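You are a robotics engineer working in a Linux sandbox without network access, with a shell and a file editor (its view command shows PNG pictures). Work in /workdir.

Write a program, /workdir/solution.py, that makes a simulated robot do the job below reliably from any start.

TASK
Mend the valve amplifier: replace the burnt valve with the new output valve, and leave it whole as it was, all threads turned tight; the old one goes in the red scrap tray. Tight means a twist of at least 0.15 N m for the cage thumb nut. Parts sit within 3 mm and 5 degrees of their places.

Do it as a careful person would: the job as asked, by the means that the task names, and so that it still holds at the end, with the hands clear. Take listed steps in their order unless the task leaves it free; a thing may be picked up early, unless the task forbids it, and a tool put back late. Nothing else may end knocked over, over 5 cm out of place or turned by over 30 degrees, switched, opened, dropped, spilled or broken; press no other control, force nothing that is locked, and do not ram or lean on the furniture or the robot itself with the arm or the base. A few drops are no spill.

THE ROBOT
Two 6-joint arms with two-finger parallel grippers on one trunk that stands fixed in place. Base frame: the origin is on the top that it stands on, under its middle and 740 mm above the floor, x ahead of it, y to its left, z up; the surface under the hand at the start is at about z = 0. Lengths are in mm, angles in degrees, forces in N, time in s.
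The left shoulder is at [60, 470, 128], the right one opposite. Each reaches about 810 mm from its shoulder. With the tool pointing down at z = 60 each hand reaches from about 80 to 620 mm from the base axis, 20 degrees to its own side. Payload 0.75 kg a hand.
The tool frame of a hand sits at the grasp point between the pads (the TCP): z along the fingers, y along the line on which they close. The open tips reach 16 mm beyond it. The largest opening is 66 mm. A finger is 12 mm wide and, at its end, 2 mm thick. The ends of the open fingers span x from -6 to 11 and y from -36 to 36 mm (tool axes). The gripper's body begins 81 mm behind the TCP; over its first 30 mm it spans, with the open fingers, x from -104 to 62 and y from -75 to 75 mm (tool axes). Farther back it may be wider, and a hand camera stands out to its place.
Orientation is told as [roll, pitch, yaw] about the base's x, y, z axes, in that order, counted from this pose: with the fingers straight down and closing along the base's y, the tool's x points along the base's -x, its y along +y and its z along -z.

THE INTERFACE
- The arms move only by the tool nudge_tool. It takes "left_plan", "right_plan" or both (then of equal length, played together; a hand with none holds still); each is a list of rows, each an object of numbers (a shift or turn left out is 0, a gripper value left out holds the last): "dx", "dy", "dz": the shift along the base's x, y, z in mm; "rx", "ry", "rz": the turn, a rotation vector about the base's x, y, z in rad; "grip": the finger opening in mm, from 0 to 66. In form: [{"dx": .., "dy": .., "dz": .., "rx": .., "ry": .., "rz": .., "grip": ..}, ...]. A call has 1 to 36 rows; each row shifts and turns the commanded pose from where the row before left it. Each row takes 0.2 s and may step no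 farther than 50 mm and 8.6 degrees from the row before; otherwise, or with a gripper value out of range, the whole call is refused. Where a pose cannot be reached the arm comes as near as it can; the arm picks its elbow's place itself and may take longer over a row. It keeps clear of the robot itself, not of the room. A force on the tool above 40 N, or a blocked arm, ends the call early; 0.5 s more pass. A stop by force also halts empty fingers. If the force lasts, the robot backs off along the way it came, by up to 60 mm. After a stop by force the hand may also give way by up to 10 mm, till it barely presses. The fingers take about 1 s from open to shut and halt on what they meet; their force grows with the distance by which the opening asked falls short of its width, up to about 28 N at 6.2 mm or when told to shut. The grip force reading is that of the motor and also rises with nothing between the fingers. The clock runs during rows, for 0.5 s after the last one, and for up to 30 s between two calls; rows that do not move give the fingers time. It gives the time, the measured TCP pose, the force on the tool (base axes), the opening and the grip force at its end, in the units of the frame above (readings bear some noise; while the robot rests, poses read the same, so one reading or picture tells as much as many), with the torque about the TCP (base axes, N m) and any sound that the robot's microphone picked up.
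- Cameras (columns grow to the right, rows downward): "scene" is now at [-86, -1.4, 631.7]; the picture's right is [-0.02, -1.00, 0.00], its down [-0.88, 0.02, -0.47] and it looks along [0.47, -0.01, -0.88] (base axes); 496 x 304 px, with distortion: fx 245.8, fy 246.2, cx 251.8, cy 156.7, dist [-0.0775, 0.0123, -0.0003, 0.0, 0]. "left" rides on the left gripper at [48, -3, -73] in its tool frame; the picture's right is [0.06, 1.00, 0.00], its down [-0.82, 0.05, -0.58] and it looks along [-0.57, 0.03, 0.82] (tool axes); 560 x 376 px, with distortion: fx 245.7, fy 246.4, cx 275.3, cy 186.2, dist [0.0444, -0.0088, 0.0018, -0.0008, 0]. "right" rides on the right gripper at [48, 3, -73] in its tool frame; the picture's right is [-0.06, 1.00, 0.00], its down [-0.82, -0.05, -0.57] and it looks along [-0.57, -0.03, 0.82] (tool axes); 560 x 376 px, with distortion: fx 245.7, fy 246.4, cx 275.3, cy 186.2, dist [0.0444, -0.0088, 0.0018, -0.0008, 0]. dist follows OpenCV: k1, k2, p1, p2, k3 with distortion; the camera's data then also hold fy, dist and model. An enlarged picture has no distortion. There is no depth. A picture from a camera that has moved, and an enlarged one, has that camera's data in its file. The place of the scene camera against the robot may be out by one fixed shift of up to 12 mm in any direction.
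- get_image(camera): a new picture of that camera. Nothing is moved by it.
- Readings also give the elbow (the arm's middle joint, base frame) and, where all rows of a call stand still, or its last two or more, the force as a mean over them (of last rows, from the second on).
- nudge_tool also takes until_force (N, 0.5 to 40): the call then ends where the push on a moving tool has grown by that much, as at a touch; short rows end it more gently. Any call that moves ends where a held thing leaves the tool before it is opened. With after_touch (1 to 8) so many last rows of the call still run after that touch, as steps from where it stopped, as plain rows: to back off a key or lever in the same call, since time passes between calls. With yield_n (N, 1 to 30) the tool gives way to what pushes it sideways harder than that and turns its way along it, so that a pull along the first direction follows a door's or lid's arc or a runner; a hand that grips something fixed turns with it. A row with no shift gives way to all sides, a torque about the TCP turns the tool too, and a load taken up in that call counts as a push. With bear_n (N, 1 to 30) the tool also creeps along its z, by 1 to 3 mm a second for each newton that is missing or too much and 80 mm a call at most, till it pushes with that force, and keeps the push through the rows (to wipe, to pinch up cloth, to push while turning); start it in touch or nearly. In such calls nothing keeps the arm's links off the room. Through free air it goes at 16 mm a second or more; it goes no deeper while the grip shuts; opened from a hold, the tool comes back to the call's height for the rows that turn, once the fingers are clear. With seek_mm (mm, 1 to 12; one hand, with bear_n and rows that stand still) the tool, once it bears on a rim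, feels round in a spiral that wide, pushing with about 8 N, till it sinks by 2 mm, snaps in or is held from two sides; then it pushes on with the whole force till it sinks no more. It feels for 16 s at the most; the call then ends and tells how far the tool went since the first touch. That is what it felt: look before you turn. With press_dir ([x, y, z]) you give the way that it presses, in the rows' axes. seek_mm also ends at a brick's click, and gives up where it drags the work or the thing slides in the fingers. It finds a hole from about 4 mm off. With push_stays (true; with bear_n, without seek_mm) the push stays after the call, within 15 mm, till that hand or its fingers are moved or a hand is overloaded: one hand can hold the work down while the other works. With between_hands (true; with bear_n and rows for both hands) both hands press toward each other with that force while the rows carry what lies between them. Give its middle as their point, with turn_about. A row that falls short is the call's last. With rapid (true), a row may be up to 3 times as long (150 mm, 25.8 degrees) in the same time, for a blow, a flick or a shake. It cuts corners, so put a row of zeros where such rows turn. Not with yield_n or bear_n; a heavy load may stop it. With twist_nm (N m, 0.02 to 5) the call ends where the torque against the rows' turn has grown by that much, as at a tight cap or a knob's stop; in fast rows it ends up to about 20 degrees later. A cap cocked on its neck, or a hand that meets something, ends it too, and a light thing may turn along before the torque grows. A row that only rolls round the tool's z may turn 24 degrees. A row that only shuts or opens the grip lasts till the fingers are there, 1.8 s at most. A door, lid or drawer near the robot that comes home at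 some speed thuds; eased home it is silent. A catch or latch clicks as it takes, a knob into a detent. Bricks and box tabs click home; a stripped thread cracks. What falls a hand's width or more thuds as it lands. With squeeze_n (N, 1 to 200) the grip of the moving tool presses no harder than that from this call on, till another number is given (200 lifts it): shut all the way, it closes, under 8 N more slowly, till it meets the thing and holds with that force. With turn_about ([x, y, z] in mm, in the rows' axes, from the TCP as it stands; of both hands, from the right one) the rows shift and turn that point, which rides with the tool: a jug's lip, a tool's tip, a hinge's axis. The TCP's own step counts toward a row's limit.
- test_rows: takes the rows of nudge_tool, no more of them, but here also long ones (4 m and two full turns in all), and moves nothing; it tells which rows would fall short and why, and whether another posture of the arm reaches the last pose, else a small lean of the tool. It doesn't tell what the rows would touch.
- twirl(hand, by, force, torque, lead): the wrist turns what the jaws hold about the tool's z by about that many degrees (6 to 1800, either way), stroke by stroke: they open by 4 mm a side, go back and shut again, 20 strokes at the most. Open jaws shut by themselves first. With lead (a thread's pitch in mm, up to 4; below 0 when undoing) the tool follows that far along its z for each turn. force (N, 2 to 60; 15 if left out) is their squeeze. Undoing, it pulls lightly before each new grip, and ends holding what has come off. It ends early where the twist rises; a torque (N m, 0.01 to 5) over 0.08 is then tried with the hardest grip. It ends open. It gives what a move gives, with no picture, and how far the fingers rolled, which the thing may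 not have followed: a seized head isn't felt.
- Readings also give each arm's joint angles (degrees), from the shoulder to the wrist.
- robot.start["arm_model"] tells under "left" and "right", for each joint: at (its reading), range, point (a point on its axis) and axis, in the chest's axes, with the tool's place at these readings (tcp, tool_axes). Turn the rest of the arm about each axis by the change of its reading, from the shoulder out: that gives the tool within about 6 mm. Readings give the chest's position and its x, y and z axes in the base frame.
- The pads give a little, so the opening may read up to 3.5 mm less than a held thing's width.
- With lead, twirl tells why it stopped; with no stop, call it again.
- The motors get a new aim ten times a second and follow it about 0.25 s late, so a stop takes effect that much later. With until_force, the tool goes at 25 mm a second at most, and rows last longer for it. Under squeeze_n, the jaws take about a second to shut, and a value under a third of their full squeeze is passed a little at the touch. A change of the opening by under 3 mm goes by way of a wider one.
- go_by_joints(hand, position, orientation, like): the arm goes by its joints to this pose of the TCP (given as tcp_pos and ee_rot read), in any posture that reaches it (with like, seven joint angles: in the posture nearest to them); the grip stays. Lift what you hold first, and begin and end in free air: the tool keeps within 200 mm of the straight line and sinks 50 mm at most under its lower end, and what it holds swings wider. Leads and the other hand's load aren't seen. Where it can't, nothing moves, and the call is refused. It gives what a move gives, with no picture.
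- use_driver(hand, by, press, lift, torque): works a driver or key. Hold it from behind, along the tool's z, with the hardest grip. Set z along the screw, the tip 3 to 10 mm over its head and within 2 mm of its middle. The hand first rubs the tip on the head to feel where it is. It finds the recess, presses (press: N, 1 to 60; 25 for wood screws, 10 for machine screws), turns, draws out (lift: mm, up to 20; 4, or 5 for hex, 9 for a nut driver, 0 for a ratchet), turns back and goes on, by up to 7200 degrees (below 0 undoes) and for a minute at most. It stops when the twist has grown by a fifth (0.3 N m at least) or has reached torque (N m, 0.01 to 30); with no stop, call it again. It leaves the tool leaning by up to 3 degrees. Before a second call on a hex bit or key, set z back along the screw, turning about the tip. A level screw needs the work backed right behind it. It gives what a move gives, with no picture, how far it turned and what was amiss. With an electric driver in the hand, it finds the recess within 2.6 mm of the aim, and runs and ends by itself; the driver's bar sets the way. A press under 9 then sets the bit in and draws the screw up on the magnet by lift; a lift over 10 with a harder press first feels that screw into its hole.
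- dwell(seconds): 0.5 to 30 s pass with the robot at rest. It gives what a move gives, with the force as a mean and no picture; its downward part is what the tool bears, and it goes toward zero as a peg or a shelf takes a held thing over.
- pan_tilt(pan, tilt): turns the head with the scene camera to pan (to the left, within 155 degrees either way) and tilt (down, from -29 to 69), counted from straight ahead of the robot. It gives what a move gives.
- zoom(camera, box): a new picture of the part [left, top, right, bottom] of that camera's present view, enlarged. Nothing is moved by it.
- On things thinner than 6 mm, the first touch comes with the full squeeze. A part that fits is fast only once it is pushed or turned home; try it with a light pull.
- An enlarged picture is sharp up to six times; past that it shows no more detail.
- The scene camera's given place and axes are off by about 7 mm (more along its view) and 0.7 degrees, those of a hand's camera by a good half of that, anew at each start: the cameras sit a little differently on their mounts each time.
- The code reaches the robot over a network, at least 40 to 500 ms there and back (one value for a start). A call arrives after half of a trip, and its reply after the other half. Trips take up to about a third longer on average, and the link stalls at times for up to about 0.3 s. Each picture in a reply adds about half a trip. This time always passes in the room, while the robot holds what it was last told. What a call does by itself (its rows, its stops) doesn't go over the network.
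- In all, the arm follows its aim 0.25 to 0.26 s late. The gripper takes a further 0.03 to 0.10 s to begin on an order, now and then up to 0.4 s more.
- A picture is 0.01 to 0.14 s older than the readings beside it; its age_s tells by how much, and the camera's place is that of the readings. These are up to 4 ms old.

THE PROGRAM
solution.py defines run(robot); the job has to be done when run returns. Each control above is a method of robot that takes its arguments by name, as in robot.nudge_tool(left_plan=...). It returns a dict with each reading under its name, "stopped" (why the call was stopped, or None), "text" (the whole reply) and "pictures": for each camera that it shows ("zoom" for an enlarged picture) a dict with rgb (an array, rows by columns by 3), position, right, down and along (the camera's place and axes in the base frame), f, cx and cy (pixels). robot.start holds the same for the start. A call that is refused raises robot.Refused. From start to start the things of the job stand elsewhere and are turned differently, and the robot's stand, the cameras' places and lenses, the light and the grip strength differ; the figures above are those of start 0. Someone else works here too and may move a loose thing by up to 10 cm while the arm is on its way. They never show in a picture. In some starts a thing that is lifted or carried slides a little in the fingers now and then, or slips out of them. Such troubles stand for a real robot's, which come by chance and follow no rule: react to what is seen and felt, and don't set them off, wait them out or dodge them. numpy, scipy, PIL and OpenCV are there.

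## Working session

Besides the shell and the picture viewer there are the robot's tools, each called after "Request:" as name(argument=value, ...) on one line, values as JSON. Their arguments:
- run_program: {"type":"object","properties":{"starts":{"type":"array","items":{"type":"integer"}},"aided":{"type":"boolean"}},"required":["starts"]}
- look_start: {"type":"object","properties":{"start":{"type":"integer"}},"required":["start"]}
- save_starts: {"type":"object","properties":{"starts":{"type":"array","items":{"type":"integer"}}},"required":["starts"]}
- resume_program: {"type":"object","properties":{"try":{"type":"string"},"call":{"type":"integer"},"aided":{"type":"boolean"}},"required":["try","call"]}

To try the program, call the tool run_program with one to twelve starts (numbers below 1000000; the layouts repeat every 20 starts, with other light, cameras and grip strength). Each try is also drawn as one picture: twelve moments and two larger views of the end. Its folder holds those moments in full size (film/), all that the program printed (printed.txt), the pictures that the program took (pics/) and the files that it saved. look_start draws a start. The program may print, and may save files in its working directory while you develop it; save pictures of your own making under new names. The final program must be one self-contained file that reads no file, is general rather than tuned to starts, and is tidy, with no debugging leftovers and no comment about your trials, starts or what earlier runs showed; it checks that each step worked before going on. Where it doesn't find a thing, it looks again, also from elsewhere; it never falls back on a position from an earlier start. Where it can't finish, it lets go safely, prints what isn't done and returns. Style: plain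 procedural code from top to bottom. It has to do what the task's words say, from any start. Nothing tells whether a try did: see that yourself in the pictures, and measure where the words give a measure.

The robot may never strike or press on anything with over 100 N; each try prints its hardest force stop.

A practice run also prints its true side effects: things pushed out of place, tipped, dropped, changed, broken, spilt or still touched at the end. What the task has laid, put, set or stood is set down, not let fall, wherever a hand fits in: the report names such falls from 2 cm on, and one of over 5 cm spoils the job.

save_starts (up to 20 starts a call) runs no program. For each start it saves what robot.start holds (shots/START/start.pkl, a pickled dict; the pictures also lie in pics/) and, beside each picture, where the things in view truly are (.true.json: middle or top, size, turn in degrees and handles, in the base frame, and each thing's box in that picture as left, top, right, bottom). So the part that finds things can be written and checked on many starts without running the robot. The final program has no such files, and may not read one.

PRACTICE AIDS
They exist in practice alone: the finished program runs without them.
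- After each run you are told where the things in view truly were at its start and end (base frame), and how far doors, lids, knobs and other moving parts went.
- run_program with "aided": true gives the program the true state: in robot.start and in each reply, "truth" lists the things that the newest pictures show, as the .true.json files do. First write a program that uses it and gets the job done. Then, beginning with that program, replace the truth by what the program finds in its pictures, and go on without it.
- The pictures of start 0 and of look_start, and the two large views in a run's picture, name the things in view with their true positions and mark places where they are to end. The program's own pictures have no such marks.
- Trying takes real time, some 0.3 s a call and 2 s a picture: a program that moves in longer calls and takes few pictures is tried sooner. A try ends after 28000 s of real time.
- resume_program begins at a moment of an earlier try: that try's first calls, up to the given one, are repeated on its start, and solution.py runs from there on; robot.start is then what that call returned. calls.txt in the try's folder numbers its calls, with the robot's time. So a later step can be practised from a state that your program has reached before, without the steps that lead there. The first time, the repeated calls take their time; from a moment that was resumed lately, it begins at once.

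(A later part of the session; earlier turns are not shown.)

```bash
cd /workdir && cat dev/p5_job.py | head -520
```

```text
# ---------------------------------------------------------------- looking round

def holder_of(name):
    return next((hand for hand in SIDE if S[hand]['held'] == name), None)


def nearer_first(T):
    return sorted(SIDE, key=lambda hand: from_shoulders(T[:3, 3], [hand]))


def stand_by(hand):
    """Takes an empty hand out to its side, where it hides nothing."""
    T = inv(S['amp']) @ upright((270, 340 * SIDE[hand], 260), -60 * SIDE[hand])
    if not S[hand]['held'] and np.linalg.norm(between(tool(hand), T)[:3]) > 30:
        travel(hand, T)


def look_closer(name):
    """Looks for a thing with the hands' cameras, from one place after the other."""
    for (x, y, yaw), hand in itertools.product(((-60, 260, -100), (60, 260, -60), (-130, 220, -90)), SIDE):
        T = upright((x, y * SIDE[hand], 200), yaw * SIDE[hand])
        if not S[hand]['held'] and fits_at(hand, [T], 66, margin=20):
            travel(hand, T, 66)
            view = look(hand)
            take_bearing(hand, view)
            found = search(placed(view, tool(hand)), name, hand)
            stand_by(hand)
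            if found:
                return
    raise Missed(f'the {name} is nowhere to be seen')


def survey(*needed):
    """Looks where the loose things are now, and what is free on the table. The needed things have to be found."""
    for hand in SIDE:
        stand_by(hand)
    view = scene_view()
    loose = [name for name in dict.fromkeys([*S['at'], *needed]) if not mounted(name) and not holder_of(name)]
    unseen = [name for name in sorted(loose, key=lambda name: name in S['lost']) if not search(view, name)]
    map_table(view)
    for name in needed:
        if name in unseen:
            look_closer(name)
            map_table(view)
    dbg('survey', {n: pose_str(S['at'][n]) for n in loose if n not in unseen}, 'unseen', unseen)


# ---------------------------------------------------------------- picking up and setting down

def grasp(name, azimuth, pitch=0.):
    """Pose of the tool in the thing's frame: it closes across the thing's axis and leans about that line."""
    R = turn(UP * azimuth * DEG) @ turn((0, pitch * DEG, 0)) @ FINGERS_DOWN
    return frame(kind(name)['grip'] * UP, R) @ frame(-np.array(kind(name)['pad']))


def grasps(name, T):
    """Ways to take hold of the thing that rests at T, the upright ones first. The new valve is best taken with its
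    stripe toward the camera, and the other things across the row of valves."""
    leans = sorted(span(50, 10), key=abs)
    if not is_round(name):
        end = frame(96 * UP, FINGERS_DOWN) if tilt_of(T) > 115 else np.eye(4)
        return [end @ grasp(name, azimuth, lean) for lean in leans[:7] for azimuth in (-90, 90)]
    if tilt_of(T) > 135:
        return [frame(-7 * UP) @ grasp(name, azimuth, pitch) for pitch in (180, 160, 140, 135)
                for azimuth in range(0, 360, 20)]
    if tilt_of(T) > 20:
        up = np.degrees(np.arctan2(T[2, 1], T[2, 0]))
        return [frame(-lower * UP) @ grasp(name, up + 90 - 90 * s, s * (tilt_of(T) + lean))
                for lower in ((0, 13, 26) if name.endswith('valve') else (0,))
                for lean in sorted(span(50, 5), key=abs) for s in (1, -1)]
    own, (best, weight) = -yaw_of(T) * name.endswith('nut'), (0, 3) if name == 'new valve' else (90, 20)
    ways = sorted(lattice(range(-180, 180, 15), leans[:9]), key=lambda w: abs(abs(w[0]) - best) + weight * abs(w[1]))
    return [grasp(name, own + azimuth, lean) for azimuth, lean in ways]


def backed(T, mm):
    return T @ frame((0, 0, -mm))


def can_pick(hand, name, T, margin=4.):
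    """Whether the hand has room to take the thing with its tool at T, and has not missed it twice that way."""
    misses = sum(h == hand and np.linalg.norm(between(T, M) * POSE_WEIGHTS) < 20 for h, M in S['misses'])
    poses = [T, backed(T, kind(name)['depth']), raised(T, 45)]
    return misses < 2 and fits_at(hand, poses, kind(name)['wide'], [name], margin)


def pick(hand, name, G):
    """Comes near the thing, makes sure of its place, and takes hold of it."""
    H, K = S[hand], kind(name)
    S['misses'].append((hand, S['at'][name] @ G))
    stand_by(OTHER[hand])
    far = backed(S['at'][name] @ G, K['depth'] + 30)
    travel(hand, far if fits_at(hand, [far], K['wide'], margin=8) else backed(far, -30), K['wide'])
    for reach in (18, 0):
        view = look(hand)
        if not take_bearing(hand, view) and mounted(name):
            raise Missed('the amplifier is not where it was')
        if not sight(hand, view, name, reach):
            raise Missed(f'the {name} is not where it was')
        settle(hand, backed(S['at'][name] @ G, K['depth']), 1.5 if reach else 0.7)
    move(hand, S['at'][name] @ G, 6)
    settle(hand, S['at'][name] @ G, 1.2, 2)
    set_grip(hand, 0, squeeze_n=200)
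    show(hand, 'shut')
    if abs(gap(hand) - K['width']) > 2.5:
        set_grip(hand, K['wide'])
        move(hand, backed(tool(hand), K['depth']))
        raise Missed(f'the fingers did not get the {name}')
    S['misses'].pop()
    H['held'], H['hold'] = name, inv(tool(hand)) @ S['at'].pop(name)
    H['hold'][1, 3] -= put(H['hold'], K['grip'] * UP)[1]


def lift(hand):
    """Lifts what the hand has gripped out of whatever holds it lightly, and looks how it hangs."""
    here = tool(hand)
    for pull in (3, 7, 11, 16, 22):
        move(hand, raised(here, 5), 2, push=-pull)
        show(hand, 'pull')
        if tool(hand)[2, 3] > here[2, 3] + 5:
            move(hand, raised(here, 18), 5)
            return check_hold(hand, look(hand))
    name = S[hand]['held']
    off = between(here @ S[hand]['hold'], SEATS[name])[:3]
    let_go(hand, SEATS[name] if np.linalg.norm(off * [1, 1, 0.4]) < 4 else None)
    raise Missed(f'the {name} does not come away')


def let_go(hand, T=None):
    """Opens the fingers and draws them back. T is where the thing now is, if that is known exactly. The hand sags
    as it lets go, so the fingers first steady a valve that stands free on its narrow spigot."""
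    H = S[hand]
    wobbly = T is None and H['held'].endswith('valve')
    relax(hand, 0 if wobbly else 2)
    name, H['held'], here = H['held'], None, tool(hand)
    S['at'][name] = here @ H['hold'] if T is None else T
    if wobbly:
        set_grip(hand, gap(hand) + 4)
        settle(hand, here, 1, 3)
        show(hand, 'steadied')
    set_grip(hand, kind(name)['wide'])
    move(hand, backed(here, kind(name)['depth'] + 5), 7)


def over(hand, T, height):
    """Pose of the tool that has the held thing so high over the pose T."""
    return raised(T @ inv(S[hand]['hold']), height)


def line_up(hand, T, height, within):
    """Brings the held thing exactly over the pose T, as the hand's camera shows the two."""
    for _ in range(3):
        view = look(hand)
        if not take_bearing(hand, view) and within < 1:
            raise Missed('the amplifier is not where it was')
        check_hold(hand, view)
        miss = stray(hand, over(hand, T, height))
        settle(hand, over(hand, T, height), within)
        if miss < within + 1:
            break


def aside(T, k, step):
    """The k-th pose on a spiral round T, for a part that does not go in at once."""
    return shifted(T, np.r_[step * np.sqrt(k) * np.array([np.cos(2.4 * k), np.sin(2.4 * k)]), 0, 0, 0, 0])


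PARKING = {'left nut': (-30, 200, 0), 'right nut': (-30, -200, 0), 'cage': (60, 320, 0),
           'new valve': (-110, 0, 0), 'burnt valve': (-100, -120, 0)}


def free_spots(hand, name, tilt):
    """Places on the table that the hand reaches with ease and that have room for the thing; those that are roomy and
    near its parking place first."""
    spots = TABLE[::4, ::4].reshape(-1, 3)
    x, y, _ = put(S['amp'], spots).T
    spots = spots[(from_shoulders(spots) > 250) & (from_shoulders(spots, [hand]) < 570) & (x > -20)
                  & ((x > 70) | (y * SIDE[hand] > 60))]
    foot = kind(name)['hull'][::2] * [1, 1, 0] + 10 * UP
    space = room(spots[:, None] + foot, obstacles(hand, [name])).min(1) - (20 < tilt < 110) * middle_of(name)[2]
    found = []
    for k in np.argsort(np.linalg.norm(spots - PARKING[name], axis=1) - 2 * np.minimum(space, 50)):
        if space[k] > 18 and all(np.linalg.norm(spots[k] - spot) > 20 + len(found) for spot in found):
            found.append(spots[k])
    return found


def on_side(T, degrees=0):
    """The pose of the cage at T after it has sunk flat on to the table, and been rolled up over its rim by so much."""
    return resting('cage', put(T, middle_of('cage')) * [1, 1, 0], 90 - degrees, yaw_of(T))


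def can_raise(name, T):
    """Whether a hand can stand up the thing that is laid down at T, even if it comes to rest a little off."""
    if name == 'cage':
        return way_to_roll(on_side(T), 14)
    ways = ((hand, G) for G in grasps(name, T) if lean_of(G) < tilt_of(T) - 35 for hand in SIDE)
    if name.endswith('nut'):
        return any(can_pick(hand, name, T @ G) for hand, G in ways)
    nearby = [T] + [frame(shift) @ T for shift in lattice((-7, 7), (-7, 7), 0)]
    ways = ((hand, G) for hand, G in ways if all(can_pick(hand, name, P @ G) for P in nearby))
    return any(place_for(hand, name, T, G, 0, free_spots(hand, name, 0)[:25]) is not None
               for hand, G in itertools.islice(ways, 3))


def place_for(hand, name, T, G, tilt, spots, suits=lambda there: True):
    """A pose with that tilt at which the hand can set down the thing that is at T and gripped by G; or None."""
    turns, K = [np.eye(4)], kind(name)
    if is_round(name) or tilt:
        spin = frame(R=turn(UP * -np.arctan2(G[1, 2], G[0, 2]) * is_round(name)))
        turns = [resting(name, np.zeros(3), tilt, yaw) @ spin for yaw in range(0, 360, 30)]
        turns.sort(key=lambda R: np.linalg.norm(between(T, R)[3:]))
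    if put(turns[0] @ G, BODY_POINTS)[:, 2].min() < 4:
        return None
    for spot, R in itertools.product(spots, turns):
        there = frame(spot) @ R @ G
        if fits_at(hand, [there, raised(there, 40), backed(there, K['depth'] + 5)], K['wide'], [name], 12):
            if suits(frame(spot) @ R):
                return frame(spot) @ R
    return None


def set_down(hand, T):
    travel(hand, over(hand, T, 20))
    line_up(hand, T, 12, 2)
    touch_down(hand, over(hand, T, 0), (-2, -5, -8))
    let_go(hand)


def park(hand):
    """Sets the held thing down on a free place of the table, upright if the hand can."""
    name, hold = S[hand]['held'], S[hand]['hold']
    for tilt in kind(name)['set_downs']:
        T = place_for(hand, name, tool(hand) @ hold, inv(hold), tilt, free_spots(hand, name, tilt))
        if T is not None:
            return set_down(hand, T)
    raise Missed(f'there is no room for the {name}')


def rearrange(name):
    """Takes a thing that rests badly to a free place, and stands it up there. If one grip does not allow that, it is
    laid so that the next one does. Where there is no other way, the fingers may brush past something."""
    T = S['at'][name]
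    for margin, tilt in itertools.product((4, 0, -4), kind(name)['set_downs']):
        def lean(way):
            return round(max(lean_of(T @ way[1]), abs(lean_of(way[1]) - tilt) - 12 * (tilt == 0)))

        spots = {hand: free_spots(hand, name, tilt)[:25] for hand in SIDE}
        ways = [(hand, G) for G in grasps(name, T) for hand in nearer_first(T)]
        ways.sort(key=lambda way: round(lean(way) - put(way[1], kind(name)['pad'])[2] - 0.25))
        ways = ((hand, G) for hand, G in ways if lean((hand, G)) < 52 and can_pick(hand, name, T @ G, margin))
        for hand, G in itertools.islice(ways, 16):
            place = place_for(hand, name, T, G, tilt, spots[hand], lambda there: tilt < 20 or can_raise(name, there))
            if place is not None:
                dbg('rearrange', name, hand, margin, pose_str(T), 'tool', pose_str(T @ G), 'to', tilt, pose_str(place), pose_str(place @ G))
                pick(hand, name, G)
                lift(hand)
                return set_down(hand, place)
    raise Missed(f'the {name} is out of reach')


def cage_room(poses):
    """The least room round the cage at each of these poses. A nut just gives way to it."""
    P = np.array([put(T, KINDS['cage']['hull']) for T in poses])
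    return room(P, obstacles('left', ['cage', 'left nut', 'right nut'])).min(1)


def ear_pinches(T):
    """The hands and poses in the cage's frame with which an ear of the cage that lies at T can be pinched."""
    poses = [frame((-14, y, 1), turn(UP * lean * DEG) @ turn((0, -90 * DEG, 0))) @ upright(np.zeros(3), side)
             for lean in sorted(span(45, 15), key=abs) for y in (110, -110) for side in (90, -90)]
    return ((hand, G) for G in poses for hand in SIDE if fits_at(hand, [T @ G, backed(T @ G, 50)], 26, ['cage']))


def pinch_ear(hand, G):
    stand_by(OTHER[hand])
    travel(hand, backed(S['at']['cage'] @ G, 50), 26)
    view = look(hand)
    take_bearing(hand, view)
    sight(hand, view, 'cage', 12)
    settle(hand, backed(S['at']['cage'] @ G, 25), 2)
    move(hand, S['at']['cage'] @ G, 5)
    set_grip(hand, 0, squeeze_n=200)
    show(hand, 'pinched')


def way_to_roll(T, margin):
    """A pinch by which the cage that lies flat at T can be rolled up where it is, with that much room; or None."""
    way = [on_side(T, degrees) for degrees in (50, 35, 20, 0)]
    if abs(tilt_of(T) - 90) > 10 or T[2, 3] > 38 or cage_room(way)[:-1].min() < margin:
        return None
    for hand, G in ear_pinches(T):
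        last = frame(28 * outward_of(T) - 8 * UP) @ way[0] @ G
        if fits_at(hand, [last, backed(last, 40)] + [P @ G for P in way], 9, ['cage'], margin):
            return hand, G
    return None


def outward_of(T):
    """The level direction in which the cage that lies at T is open."""
    return -on_side(T)[:3, 2]


def roll_up_cage(hand, G):
    """Stands the cage up from its side. The hand rolls it up by an ear as far as it has room over the table; then
    the fingers open a little and press the ear down, till the cage tips on to its rim."""
    pinch_ear(hand, G)
    T = S['at']['cage']
    for degrees in range(10, 51, 10):
        move(hand, on_side(T, degrees) @ G, 4, push=0)
        show(hand, 'rolling')
    last = frame(8 * outward_of(T) - 13 * UP) @ on_side(T, 50) @ G
    move(hand, last, 3, opening=9, push=3)
    show(hand, 'rolling')
    move(hand, frame(22 * outward_of(T)) @ last, 4, push=0)
    show(hand, 'rolling')
    move(hand, backed(tool(hand), 40))


def drag_cage(T):
    """Draws the cage by an ear to where it lies flat and can be rolled up."""
    pinches, middle, tight = list(ear_pinches(T)), put(T, middle_of('cage')), min(cage_room([T])[0], 0) - 4
    steps = lattice(span(210, 30), span(300, 30), 0, 0, 0, span(120, 30) * DEG) if pinches else []
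    for step in sorted(steps, key=lambda step: np.linalg.norm(step * POSE_WEIGHTS)):
        way = [raised(shifted(T, k * step, middle), 4) for k in np.linspace(0, 1, 13)]
        way.append(on_side(way[-1]))
        if cage_room(way[-1:])[0] < 15 or cage_room(way).min() < tight or not way_to_roll(way[-1], 14):
            continue
        for hand, G in pinches:
            if fits_at(hand, [P @ G for P in way[1::2]] + [backed(way[-1] @ G, 40)], 26, ['cage']):
                dbg('drag', hand, pose_str(T @ G), step)
                pinch_ear(hand, G)
                for P in way[:-1:3] + way[-1:]:
                    move(hand, P @ G, 4, push=0)
                    show(hand, 'dragged')
                set_grip(hand, 26)
                return move(hand, backed(tool(hand), 40))
    raise Missed('the cage lies out of reach')


def right_cage():
    """Takes one step toward standing up a cage that has tumbled."""
    T = S['at']['cage'] = S['at']['cage'] @ frame(R=turn(UP * np.pi * (S['at']['cage'][2, 0] > 0)))
    way = way_to_roll(T, 4)
    dbg('right cage', pose_str(T), tilt_of(T), way and way[0], tr('valve cage'))
    if way:
        roll_up_cage(*way)
    elif any(can_pick(hand, 'cage', T @ G) for G in grasps('cage', T) for hand in SIDE):
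        rearrange('cage')
    else:
        drag_cage(T)
    S['lost'].add('cage')


def take(name, hands, suits):
    """Picks the thing up by a grip that suits what comes next, after setting it down anew if need be.
    Gives the hand that holds it."""
    for _ in range(5):
        if holder_of(name):
            return holder_of(name)
        survey(name)
        if name != 'new valve' or tilt_of(S['at'][name]) < 20 and turn_to_stripe(name):
            for G, hand in itertools.product(grasps(name, S['at'][name]), hands):
                if suits(hand, G) and can_pick(hand, name, S['at'][name] @ G):
                    dbg('take', name, hand, pose_str(S['at'][name] @ G))
                    pick(hand, name, G)
                    lift(hand)
                    return hand
        if name == 'cage' and tilt_of(S['at'][name]) > 35:
            right_cage()
        else:
            rearrange(name)
    raise Missed(f'there is no good grip on the {name}')


# ---------------------------------------------------------------- the thumb nuts

STROKE, STROKES_A_TURN, THREAD = 44., 8.6, 6.


def nut_pose(hand, height=0.):
    """Pose of the tool for its nut on the stud, or so high over it. The fingers have room there for a stroke."""
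    nut = raised(SEATS[hand + ' nut'], np.clip(S[hand]['nut_height'], 0, THREAD) + height)
    return nut @ grasp('nut', -90 * SIDE[hand])


def strokes(hands, way, n):
    """Each hand turns its nut by n strokes, loose for way 1 and tight for way -1, and ends holding it."""
    plans, middles = {}, {}
    for hand in hands:
        middles[hand] = q = solve(hand, nut_pose(hand), S[hand]['q'])
        aim, half = aims_for(hand, q)[0], ROLL * way * SIDE[hand] * STROKE / 2 * DEG
        here = np.r_[aim[:5], S[hand]['q'][5]]
        plans[hand] = [(here, None)]
        for _ in range(n):
            plans[hand] += [(here, 29)] + [(aim - half, None)] * 2 + [(aim - half, 0)] + [(aim + half, None)] * 2
            here = aim + half
    play(plans)
    for hand, q in middles.items():
        show(hand, f"strokes {S[hand]['nut_height']:.1f}")
        if abs(gap(hand) - KINDS['nut']['width']) > 2.5:
            raise Missed(f'the fingers did not get the {hand} nut')
        S[hand]['sag'][1:3] += 0.3 * np.clip(q - S[hand]['q'], -.3 * DEG, .3 * DEG)[1:3]
        S[hand]['nut_height'] += way * n / STROKES_A_TURN


def comes_free(hand):
    """Pulls lightly on the nut in the fingers, and tells whether it rose."""
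    here = tool(hand)
    move(hand, raised(here, 4), 2, push=-7)
    show(hand, 'pulled')
    if tool(hand)[2, 3] > here[2, 3] + 4:
        return True
    move(hand, here, push=0)
    return False


def go_to_nut(hand):
    travel(hand, nut_pose(hand, 60), 29)
    for height in (26, 24):
        if not take_bearing(hand, look(hand)) and height == 26:
            raise Missed('the amplifier is not where it was')
        settle(hand, nut_pose(hand, height))
    move(hand, nut_pose(hand), 6)
    settle(hand, nut_pose(hand), 1, 2)


def leave_nut(hand):
    set_grip(hand, 29)
    move(hand, nut_pose(hand, 30))


def undo_nuts():
    """Both hands turn their nuts nearly off; then one after the other takes its nut away."""
    for hand in SIDE:
        if S[hand]['held']:
            park(hand)
    hands = [hand for hand in SIDE if mounted(hand + ' nut')]
    for hand in hands:
        go_to_nut(hand)
    while hands and max(S[hand]['nut_height'] for hand in hands) < THREAD - 1:
        strokes(hands, 1, 3)
    for hand in hands:
        H, name = S[hand], hand + ' nut'
        for _ in range(16):
            strokes([hand], 1, 2)
            if H['nut_height'] > THREAD - 0.2 and comes_free(hand):
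                break
        else:
            raise Missed(f'the {name} does not come off')
        H['held'], H['hold'] = name, inv(grasp(name, -90 * SIDE[hand]))
        del S['at'][name]
        move(hand, raised(tool(hand), 10))
        park(hand)
        stand_by(hand)


def start_thread(hand):
    """Sets the held nut on its stud and gives it a first turn, till a light pull no longer lifts it."""
    H, name = S[hand], hand + ' nut'
    seat = SEATS[name]
    H['hold'] = H['hold'] @ frame(R=turn(UP * DEG * (yaw_of(over(hand, seat, 0)) + 90 * SIDE[hand] - STROKE / 2)))
    travel(hand, over(hand, seat, 24))
    for k in range(3):
        line_up(hand, aside(seat, k, 1), 15, 0.5)
        dbg(tr('cage thumb nut'))
        if put(H['hold'], KINDS['nut']['grip'] * UP)[2] > KINDS['nut']['pad'][2] + 3.5:
            park(hand)
            raise Missed(f'the {name} has slid in the fingers')
        touch_down(hand, over(hand, aside(seat, k, 1), 0), (7, 3))
        q = S[hand]['q']
        turned = q - ROLL * SIDE[hand] * STROKE * DEG
        play({hand: [(aim, None) for aim in aims_for(hand, np.array([q, q, turned, turned]), push=12)]})
        show(hand, 'first turn'); dbg(tr('cage thumb nut'))
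        if not comes_free(hand):
            S['at'][name], H['held'], H['nut_height'] = seat, None, THREAD
            return
        move(hand, over(hand, seat, 17))
    park(hand)
    raise Missed(f'the {name} does not take the thread')


def put_nuts_on():
    for hand in SIDE:
        name = hand + ' nut'
        if not mounted(name):
            take(name, [hand], lambda _, G: lean_of(G) < 5)
            start_thread(hand)
            strokes([hand], -1, 4)
            leave_nut(hand)


def is_tight(hand, twists):
    """Whether these twists, counted from that of free turning, show a nut that has stopped and been turned hard."""
    twists = np.array(twists) - np.median(S[hand]['free_twists'] or 0.15)
    return (twists > 0.08).sum() >= 4 and np.sort(twists)[-2:].mean() > 0.18


def tighten_nuts():
    """Both hands turn their nuts down, till they are tight."""
    for hand in SIDE:
        go_to_nut(hand)
    hands, last = list(SIDE), {hand: [] for hand in SIDE}
    for _ in range(50):
        strokes(hands, -1, 3 if min(S[hand]['nut_height'] for hand in hands) > 0.4 else 1)
        for hand in hands:
            twists = S[hand]['free_twists'] if S[hand]['nut_height'] > 0.4 else last[hand]
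            twists.append(S['now'][hand + '_ft_torque'][2])
        hands = [hand for hand in hands if not is_tight(hand, last[hand])]
        if not hands:
            break
    dbg('twists', {h: (S[h]['free_twists'], last[h]) for h in SIDE}, tr('cage thumb nut'))
    for hand in SIDE:
        leave_nut(hand)
    if hands:
        raise Missed('a thumb nut does not come tight')


# ---------------------------------------------------------------- the cage
```

```bash
cd /workdir && sed -n 520,841p dev/p5_job.py
```

```text
def at_valves(T):
    return (np.abs(put(T, KINDS['cage']['hull'])[:, :2]) < (60, 100)).all(1).any()


def beside_valves(hand, T):
    """The tool's pose T, shifted to where the cage has just left the row of valves, if the hand reaches that."""
    x, y, _ = (T @ S[hand]['hold'])[:3, 3]
    there = frame((-x, 220 * SIDE[hand] - y, 0)) @ T
    return there if fits_at(hand, [there], 66) else T


def take_cage(suits):
    """Picks the cage up. If it is round the valves or on them, it goes straight up and off along their row."""
    hand = take('cage', SIDE, suits)
    T = tool(hand) @ S[hand]['hold']
    if at_valves(T):
        move(hand, raised(tool(hand), DECK + 104 - put(T, KINDS['cage']['hull'])[:, 2].min()), 8)
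        move(hand, beside_valves(hand, tool(hand)), 12)
    return hand


def take_cage_off():
    if not holder_of('cage') and not mounted('cage'):
        survey('cage')
        if not at_valves(S['at']['cage']):
            return
    park(take_cage(lambda hand, G: True))


def press_on(top):
    """Presses on that point with the fingertips."""
    for lean, hand in itertools.product((0, 10, 20), nearer_first(frame(top))):
        T = upright(top, -90 * SIDE[hand]) @ frame(R=turn((0, -lean * DEG, 0))) @ frame(-FINGERTIPS)
        if fits_at(hand, [raised(T, 12), raised(T, 30)], 3):
            stand_by(OTHER[hand])
            travel(hand, raised(T, 30), 3)
            if not take_bearing(hand, look(hand)):
                raise Missed('the amplifier is not where it was')
            settle(hand, raised(T, 10), 1)
            touch_down(hand, T, (3, -2))
            move(hand, T, 3, push=5)
            show(hand, 'pressing home')
            relax(hand, -4)
            return move(hand, raised(T, 30), push=0)


def press_valves_home():
    """A valve pops out of its socket and snaps into it. While a snap is owing, presses on one valve after the other."""
    for y in (VALVE_Y, -VALVE_Y, 0) * 3:
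        owing = S['valves_out']
        for again in range(3):
            if S['valves_out'] > (owing if again else 0):
                press_on((0, y, 143))
    dbg('pressed', S['valves_out'], tr('output valve'), tr('rectifier valve'))
    S['valves_out'] = 0


def put_cage_back():
    def suits(hand, G):
        return fits_at(hand, [seat @ G, raised(seat @ G, 104)], 66, ['cage'])

    seat = SEATS['cage']
    if mounted('cage'):
        return
    if S['valves_out'] > 0:
        take_cage_off()
        press_valves_home()
    hand = take_cage(suits)
    travel(hand, beside_valves(hand, over(hand, seat, 104)))
    move(hand, over(hand, seat, 104), 12)
    line_up(hand, seat, 100, 2)
    move(hand, over(hand, seat, 16), 7)
    for k in range(10):
        line_up(hand, aside(seat, k, 0.8), 15, 0.6)
        if touch_down(hand, over(hand, aside(seat, k, 0.8), 0), (8, 3, -3)) < 3:
            check_hold(hand, look(hand))
            dbg(put(tool(hand) @ S[hand]['hold'], KINDS['cage']['tips']), tr('valve cage'))
            if S['valves_out'] > 0:
                raise Missed('the cage has loosened a valve')
            if put(tool(hand) @ S[hand]['hold'], KINDS['cage']['tips'])[:, 2].max() < DECK + 4:
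                return let_go(hand, seat)
        move(hand, over(hand, seat, 15), 3, push=0)
    raise Missed('the cage does not go over its studs')


# ---------------------------------------------------------------- the valves

def way_into_tray(hand, G):
    """For a valve gripped by G: the tool's poses when its tip meets the tray's floor and when it lies; or None."""
    tray = S['at']['tray']
    across = G[:3, 1] * [1, 1, 0] / np.hypot(G[0, 1], G[1, 1])
    own = np.array([across, np.cross(UP, across), UP])
    ways, grip = [], put(G, KINDS['valve']['pad'])[2] * UP
    for lean, end, side, shift in itertools.product(range(90, 20, -10), (1, -1), (1, -1), (0, -12)):
        R, flat = (tray[:3, :3] @ turn((-end * a * DEG, 0, 0)) @ np.diag([side, side, 1]) @ own for a in (lean, 90))
        first = frame(put(tray, (shift, -end * 40, 4)) - (KINDS['valve']['hull'] @ R[2]).min() * UP, R)
        slide = (flat - R) @ grip * [1, 1, 0] + (20 - put(first, grip)[2]) * UP
        swing = np.linalg.norm(between(tool(hand), first @ G)[3:]) / DEG * bool(S[hand]['held'])
        cost = 90 - lean + 1.2 * max(0, lean_of(first @ G) - 25) + swing / 15
        ways.append((cost, first @ G, frame(slide) @ first @ G))
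    for _, first, last in sorted(ways, key=lambda way: way[0]):
        if lean_of(first) < 60 and fits_at(hand, [last, first, raised(first, 45)], 36, ['burnt valve']):
            return first, last
    return None


def lay_in_tray(hand):
    """Lowers the valve on its tip and lets it swing down between the fingers, till it lies."""
    for _ in range(3):
        way = way_into_tray(hand, inv(S[hand]['hold']))
        if way is None:
            park(hand)
            raise Missed('there is no way into the tray')
        travel(hand, raised(way[0], 45))
        view, tray = look(hand), S['at']['tray']
        take_bearing(hand, view)
        check_hold(hand, view)
        if not sight(hand, view, 'tray', 12) and not search(scene_view(), 'tray'):
            park(hand)
            raise Missed('the tray is not where it was')
        if np.linalg.norm(between(tray, S['at']['tray'])[:2]) < 6:
            break
        map_table(scene_view())
    first, last = way_into_tray(hand, inv(S[hand]['hold'])) or way
    if np.linalg.norm(between(tool(hand), first)[3:]) > 15 * DEG:
        travel(hand, raised(first, 45))
    move(hand, raised(first, 4))
    set_grip(hand, 0, squeeze_n=9)
    for k in np.linspace(0, 1, 5):
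        move(hand, shifted(first, between(first, last) * [*[np.sin(k * np.pi / 2)] * 2, k, 0, 0, 0]), 4, push=1)
        show(hand, 'laying')
    let_go(hand, resting('valve', put(tool(hand), KINDS['valve']['pad']) * [1, 1, 0], 90, yaw_of(S['at']['tray']) + 90))
    set_grip(hand, 42, squeeze_n=200)


def is_scrapped():
    name = 'burnt valve'
    if mounted(name) or holder_of(name):
        return False
    survey('tray', name)
    return in_tray(put(S['at'][name], middle_of(name)))


def scrap_burnt_valve():
    def suits(hand, G):
        return (not mounted(name) or abs(G[0, 1]) > 0.9) and way_into_tray(hand, G) is not None

    name = 'burnt valve'
    if not is_scrapped():
        hand = take(name, ['right', 'left'], suits)
        if np.linalg.norm((tool(hand) @ S[hand]['hold'])[:2, 3]) < 10:
            move(hand, over(hand, SEATS[name], 32), 5)
        lay_in_tray(hand)
        dbg(tr('burnt valve'))
        if not is_scrapped():
            raise Missed('the burnt valve is not in the tray')


def turn_to_stripe(name):
    """Finds which way the white stripe of a standing valve faces, from one side after the other. Tells if it did."""
    view = scene_view()
    T = find_stripe(enlarged(view, put(S['at'][name], 40 * UP), 65), S['at'][name])
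    eye = put(inv(S['at'][name]), view['T'][:3, 3])
    for side in np.degrees(np.arctan2(eye[1], eye[0])) + np.array([120, -120, 180, 60, -60, 0]):
        if T is not None:
            break
        for pitch, hand in itertools.product((0, -15, 15, -30), SIDE):
            spy = S['at'][name] @ backed(grasp(name, side + 180, pitch), 50) @ frame((22, 0, 0))
            if fits_at(hand, [spy], 66, margin=12):
                stand_by(OTHER[hand])
                travel(hand, spy, 66)
                view = look(hand)
                take_bearing(hand, view)
                if not sight(hand, view, name, 18):
                    raise Missed(f'the {name} is not where it was')
                close = enlarged(placed(view, tool(hand)), put(S['at'][name], 25 * UP), 30, hand)
                T = find_stripe(close, S['at'][name])
                break
    if T is not None:
        S['at'][name] = T
        dbg('valve', pose_str(T), tr('output valve'))
    return T is not None


def check_stripe(hand):
    """Measures how the held valve has turned about its axis, if the hand's camera sees its stripe."""
    hold = S[hand]['hold']
    T = find_stripe(enlarged(look(hand), put(hold, 25 * UP), 30, hand), hold)
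    dbg('in hand', T is not None and between(hold, T)[3:] / DEG)
    if T is not None and np.linalg.norm(between(hold, T)[3:]) < 35 * DEG:
        S[hand]['hold'] = T


def fit_new_valve():
    def suits(hand, G):
        return fits_at(hand, [seat @ G, raised(seat @ G, 40), backed(seat @ G, 42)], 42, [name])

    name, seat = 'new valve', SEATS['new valve']
    if mounted(name):
        return
    hand = take(name, nearer_first(S['at'].get(name, seat)), suits)
    travel(hand, over(hand, seat, 30))
    for k in range(8):
        aim = aside(seat, k, 0.5) @ frame(R=turn(UP * (0, 0, 4, -4, 0, 8, -8, 0)[k] * DEG))
        check_hold(hand, look(hand))
        check_stripe(hand)
        line_up(hand, aim, 19, 0.5)
        dbg(tr('output valve'))
        out_before = S['valves_out']
        if touch_down(hand, over(hand, aim, 0), (11, 6, 2)) < 10:
            for push in (6, 12, 16):
                move(hand, over(hand, seat, 0), 3, push=push)
                show(hand, 'press')
            check_hold(hand, look(hand))
            above = (tool(hand) @ S[hand]['hold'])[2, 3] - seat[2, 3]
            dbg('above', above, S['valves_out'], tr('output valve'))
            if above < (4 if S['valves_out'] < out_before else 1.5):
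                return let_go(hand, seat)
        move(hand, raised(tool(hand), 8), 3, push=-6)
        move(hand, over(hand, seat, 22), 4)
    park(hand)
    raise Missed('the new valve does not go into its socket')


# ---------------------------------------------------------------- the job

def get_ready():
    """Finds the amplifier and the loose things, and learns where the hands and their cameras truly are."""
    for hand, s in SIDE.items():
        aim_anew(hand, posture(hand, inv(S['amp']) @ upright((270, 340 * s, 284), -60 * s)))
        set_grip(hand, 66)
    find_amp()
    survey('tray', 'new valve')
    for hand, s in SIDE.items():
        for x, y, z in ((20, 150, 250), (-20, 190, 270), (10, 120, 280), (-50, 150, 250)):
            known = calibrate_camera(hand)
            move(hand, upright((x, y * s, z), -90 * s), 25)
            if known and take_bearing(hand, look(hand), wide=True):
                break
        else:
            raise Missed(f'the {hand} hand does not find its bearings')


def draw_back():
    """Takes the empty hands away from whatever they are at."""
    for hand in SIDE:
        if not S[hand]['held'] and S[hand]['aim'] is not None:
            relax(hand)
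            if S['now'][hand + '_grip_force'] > 5:
                set_grip(hand, min(max(gap(hand) + 7, 29), 66))
            if clearance(hand, S[hand]['q'], gap(hand))[0] < 20:
                for T in (backed(tool(hand), 35), raised(tool(hand), 35), backed(tool(hand), 20)):
                    if posture(hand, T, FULL_RANGE) is not None:
                        move(hand, T)
                        break
    for hand in SIDE:
        if S[hand]['aim'] is not None and S['clutter'] is not None:
            stand_by(hand)


def regroup():
    """After a mishap: finds the amplifier anew, and takes what has fallen on to it to the table."""
    draw_back()
    if S['clutter'] is not None and not any(S[hand]['held'] for hand in SIDE):
        find_amp()
        fallen = list(S['lost'])
        survey(*fallen)
        for name in fallen:
            if name.endswith('nut') and S['at'][name][2, 3] > DECK / 2:
                rearrange(name)


def look_over():
    """Sees that the cage and its nuts are in their places, and the burnt valve in the tray."""
    scrap_burnt_valve()
    find_amp()


def give_up():
    for hand in SIDE:
        if S[hand]['held'] == 'cage':
            take_cage_off()
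        elif S[hand]['held']:
            park(hand)
    draw_back()


STEPS = ((get_ready, 'finding the parts'),
         (undo_nuts, 'undoing the thumb nuts'),
         (take_cage_off, 'taking the cage off'),
         (scrap_burnt_valve, 'laying the burnt valve in the tray'),
         (fit_new_valve, 'fitting the new valve'),
         (put_cage_back, 'putting the cage back'),
         (put_nuts_on, 'putting the thumb nuts on'),
         (tighten_nuts, 'tightening the thumb nuts'),
         (look_over, 'the last check'))


def attempt(what, *actions):
    """Does the actions in turn, and tells whether all went well."""
    try:
        for action in actions:
            action()
    except Exception as trouble:
        print(f'{what}: {trouble}')
        dbg('TROUBLE', what, trouble, '' if isinstance(trouble, Missed) else __import__('traceback').format_exc())
        return False
    return True


def do_steps(steps):
    """Does each step, after a mishap up to eight times more. If one cannot be done, lets go and tells what is left."""
    for k, (step, what) in enumerate(steps):
        dbg('STEP', what, S['now']['time'])
        if not attempt(what, step) and not any(attempt(what, regroup, step) for _ in range(8)):
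            for _ in range(3):
                if attempt('letting go', give_up):
                    break
            print('Not done: ' + ', '.join(what for _, what in steps[k:]) + '.')
            return
    print('The amplifier is mended.')
```

```bash
cd /workdir && ./final.py && cp solution.py /tmp/final_a.py && python3 -c "import ast;ast.parse(open('solution.py').read())" && grep -n "dbg\|show(\|tr(\|truth\|open(" solution.py | head; ps aux | grep t4.py | head -3
```

```text
unused ['run']
calibrate_camera unused {'eye'}
take_cage_off unused {'hand', 'G'}
2022 lines
477:    reply = getattr(S['robot'], name)(**arguments)
agent    12271  0.0  0.0   7696  3244 ?        S    03:27   0:00 timeout 500 python3 /tmp/t4.py 1
agent    12411  0.0  0.0   4320  2672 ?        S    03:32   0:00 grep t4.py
```

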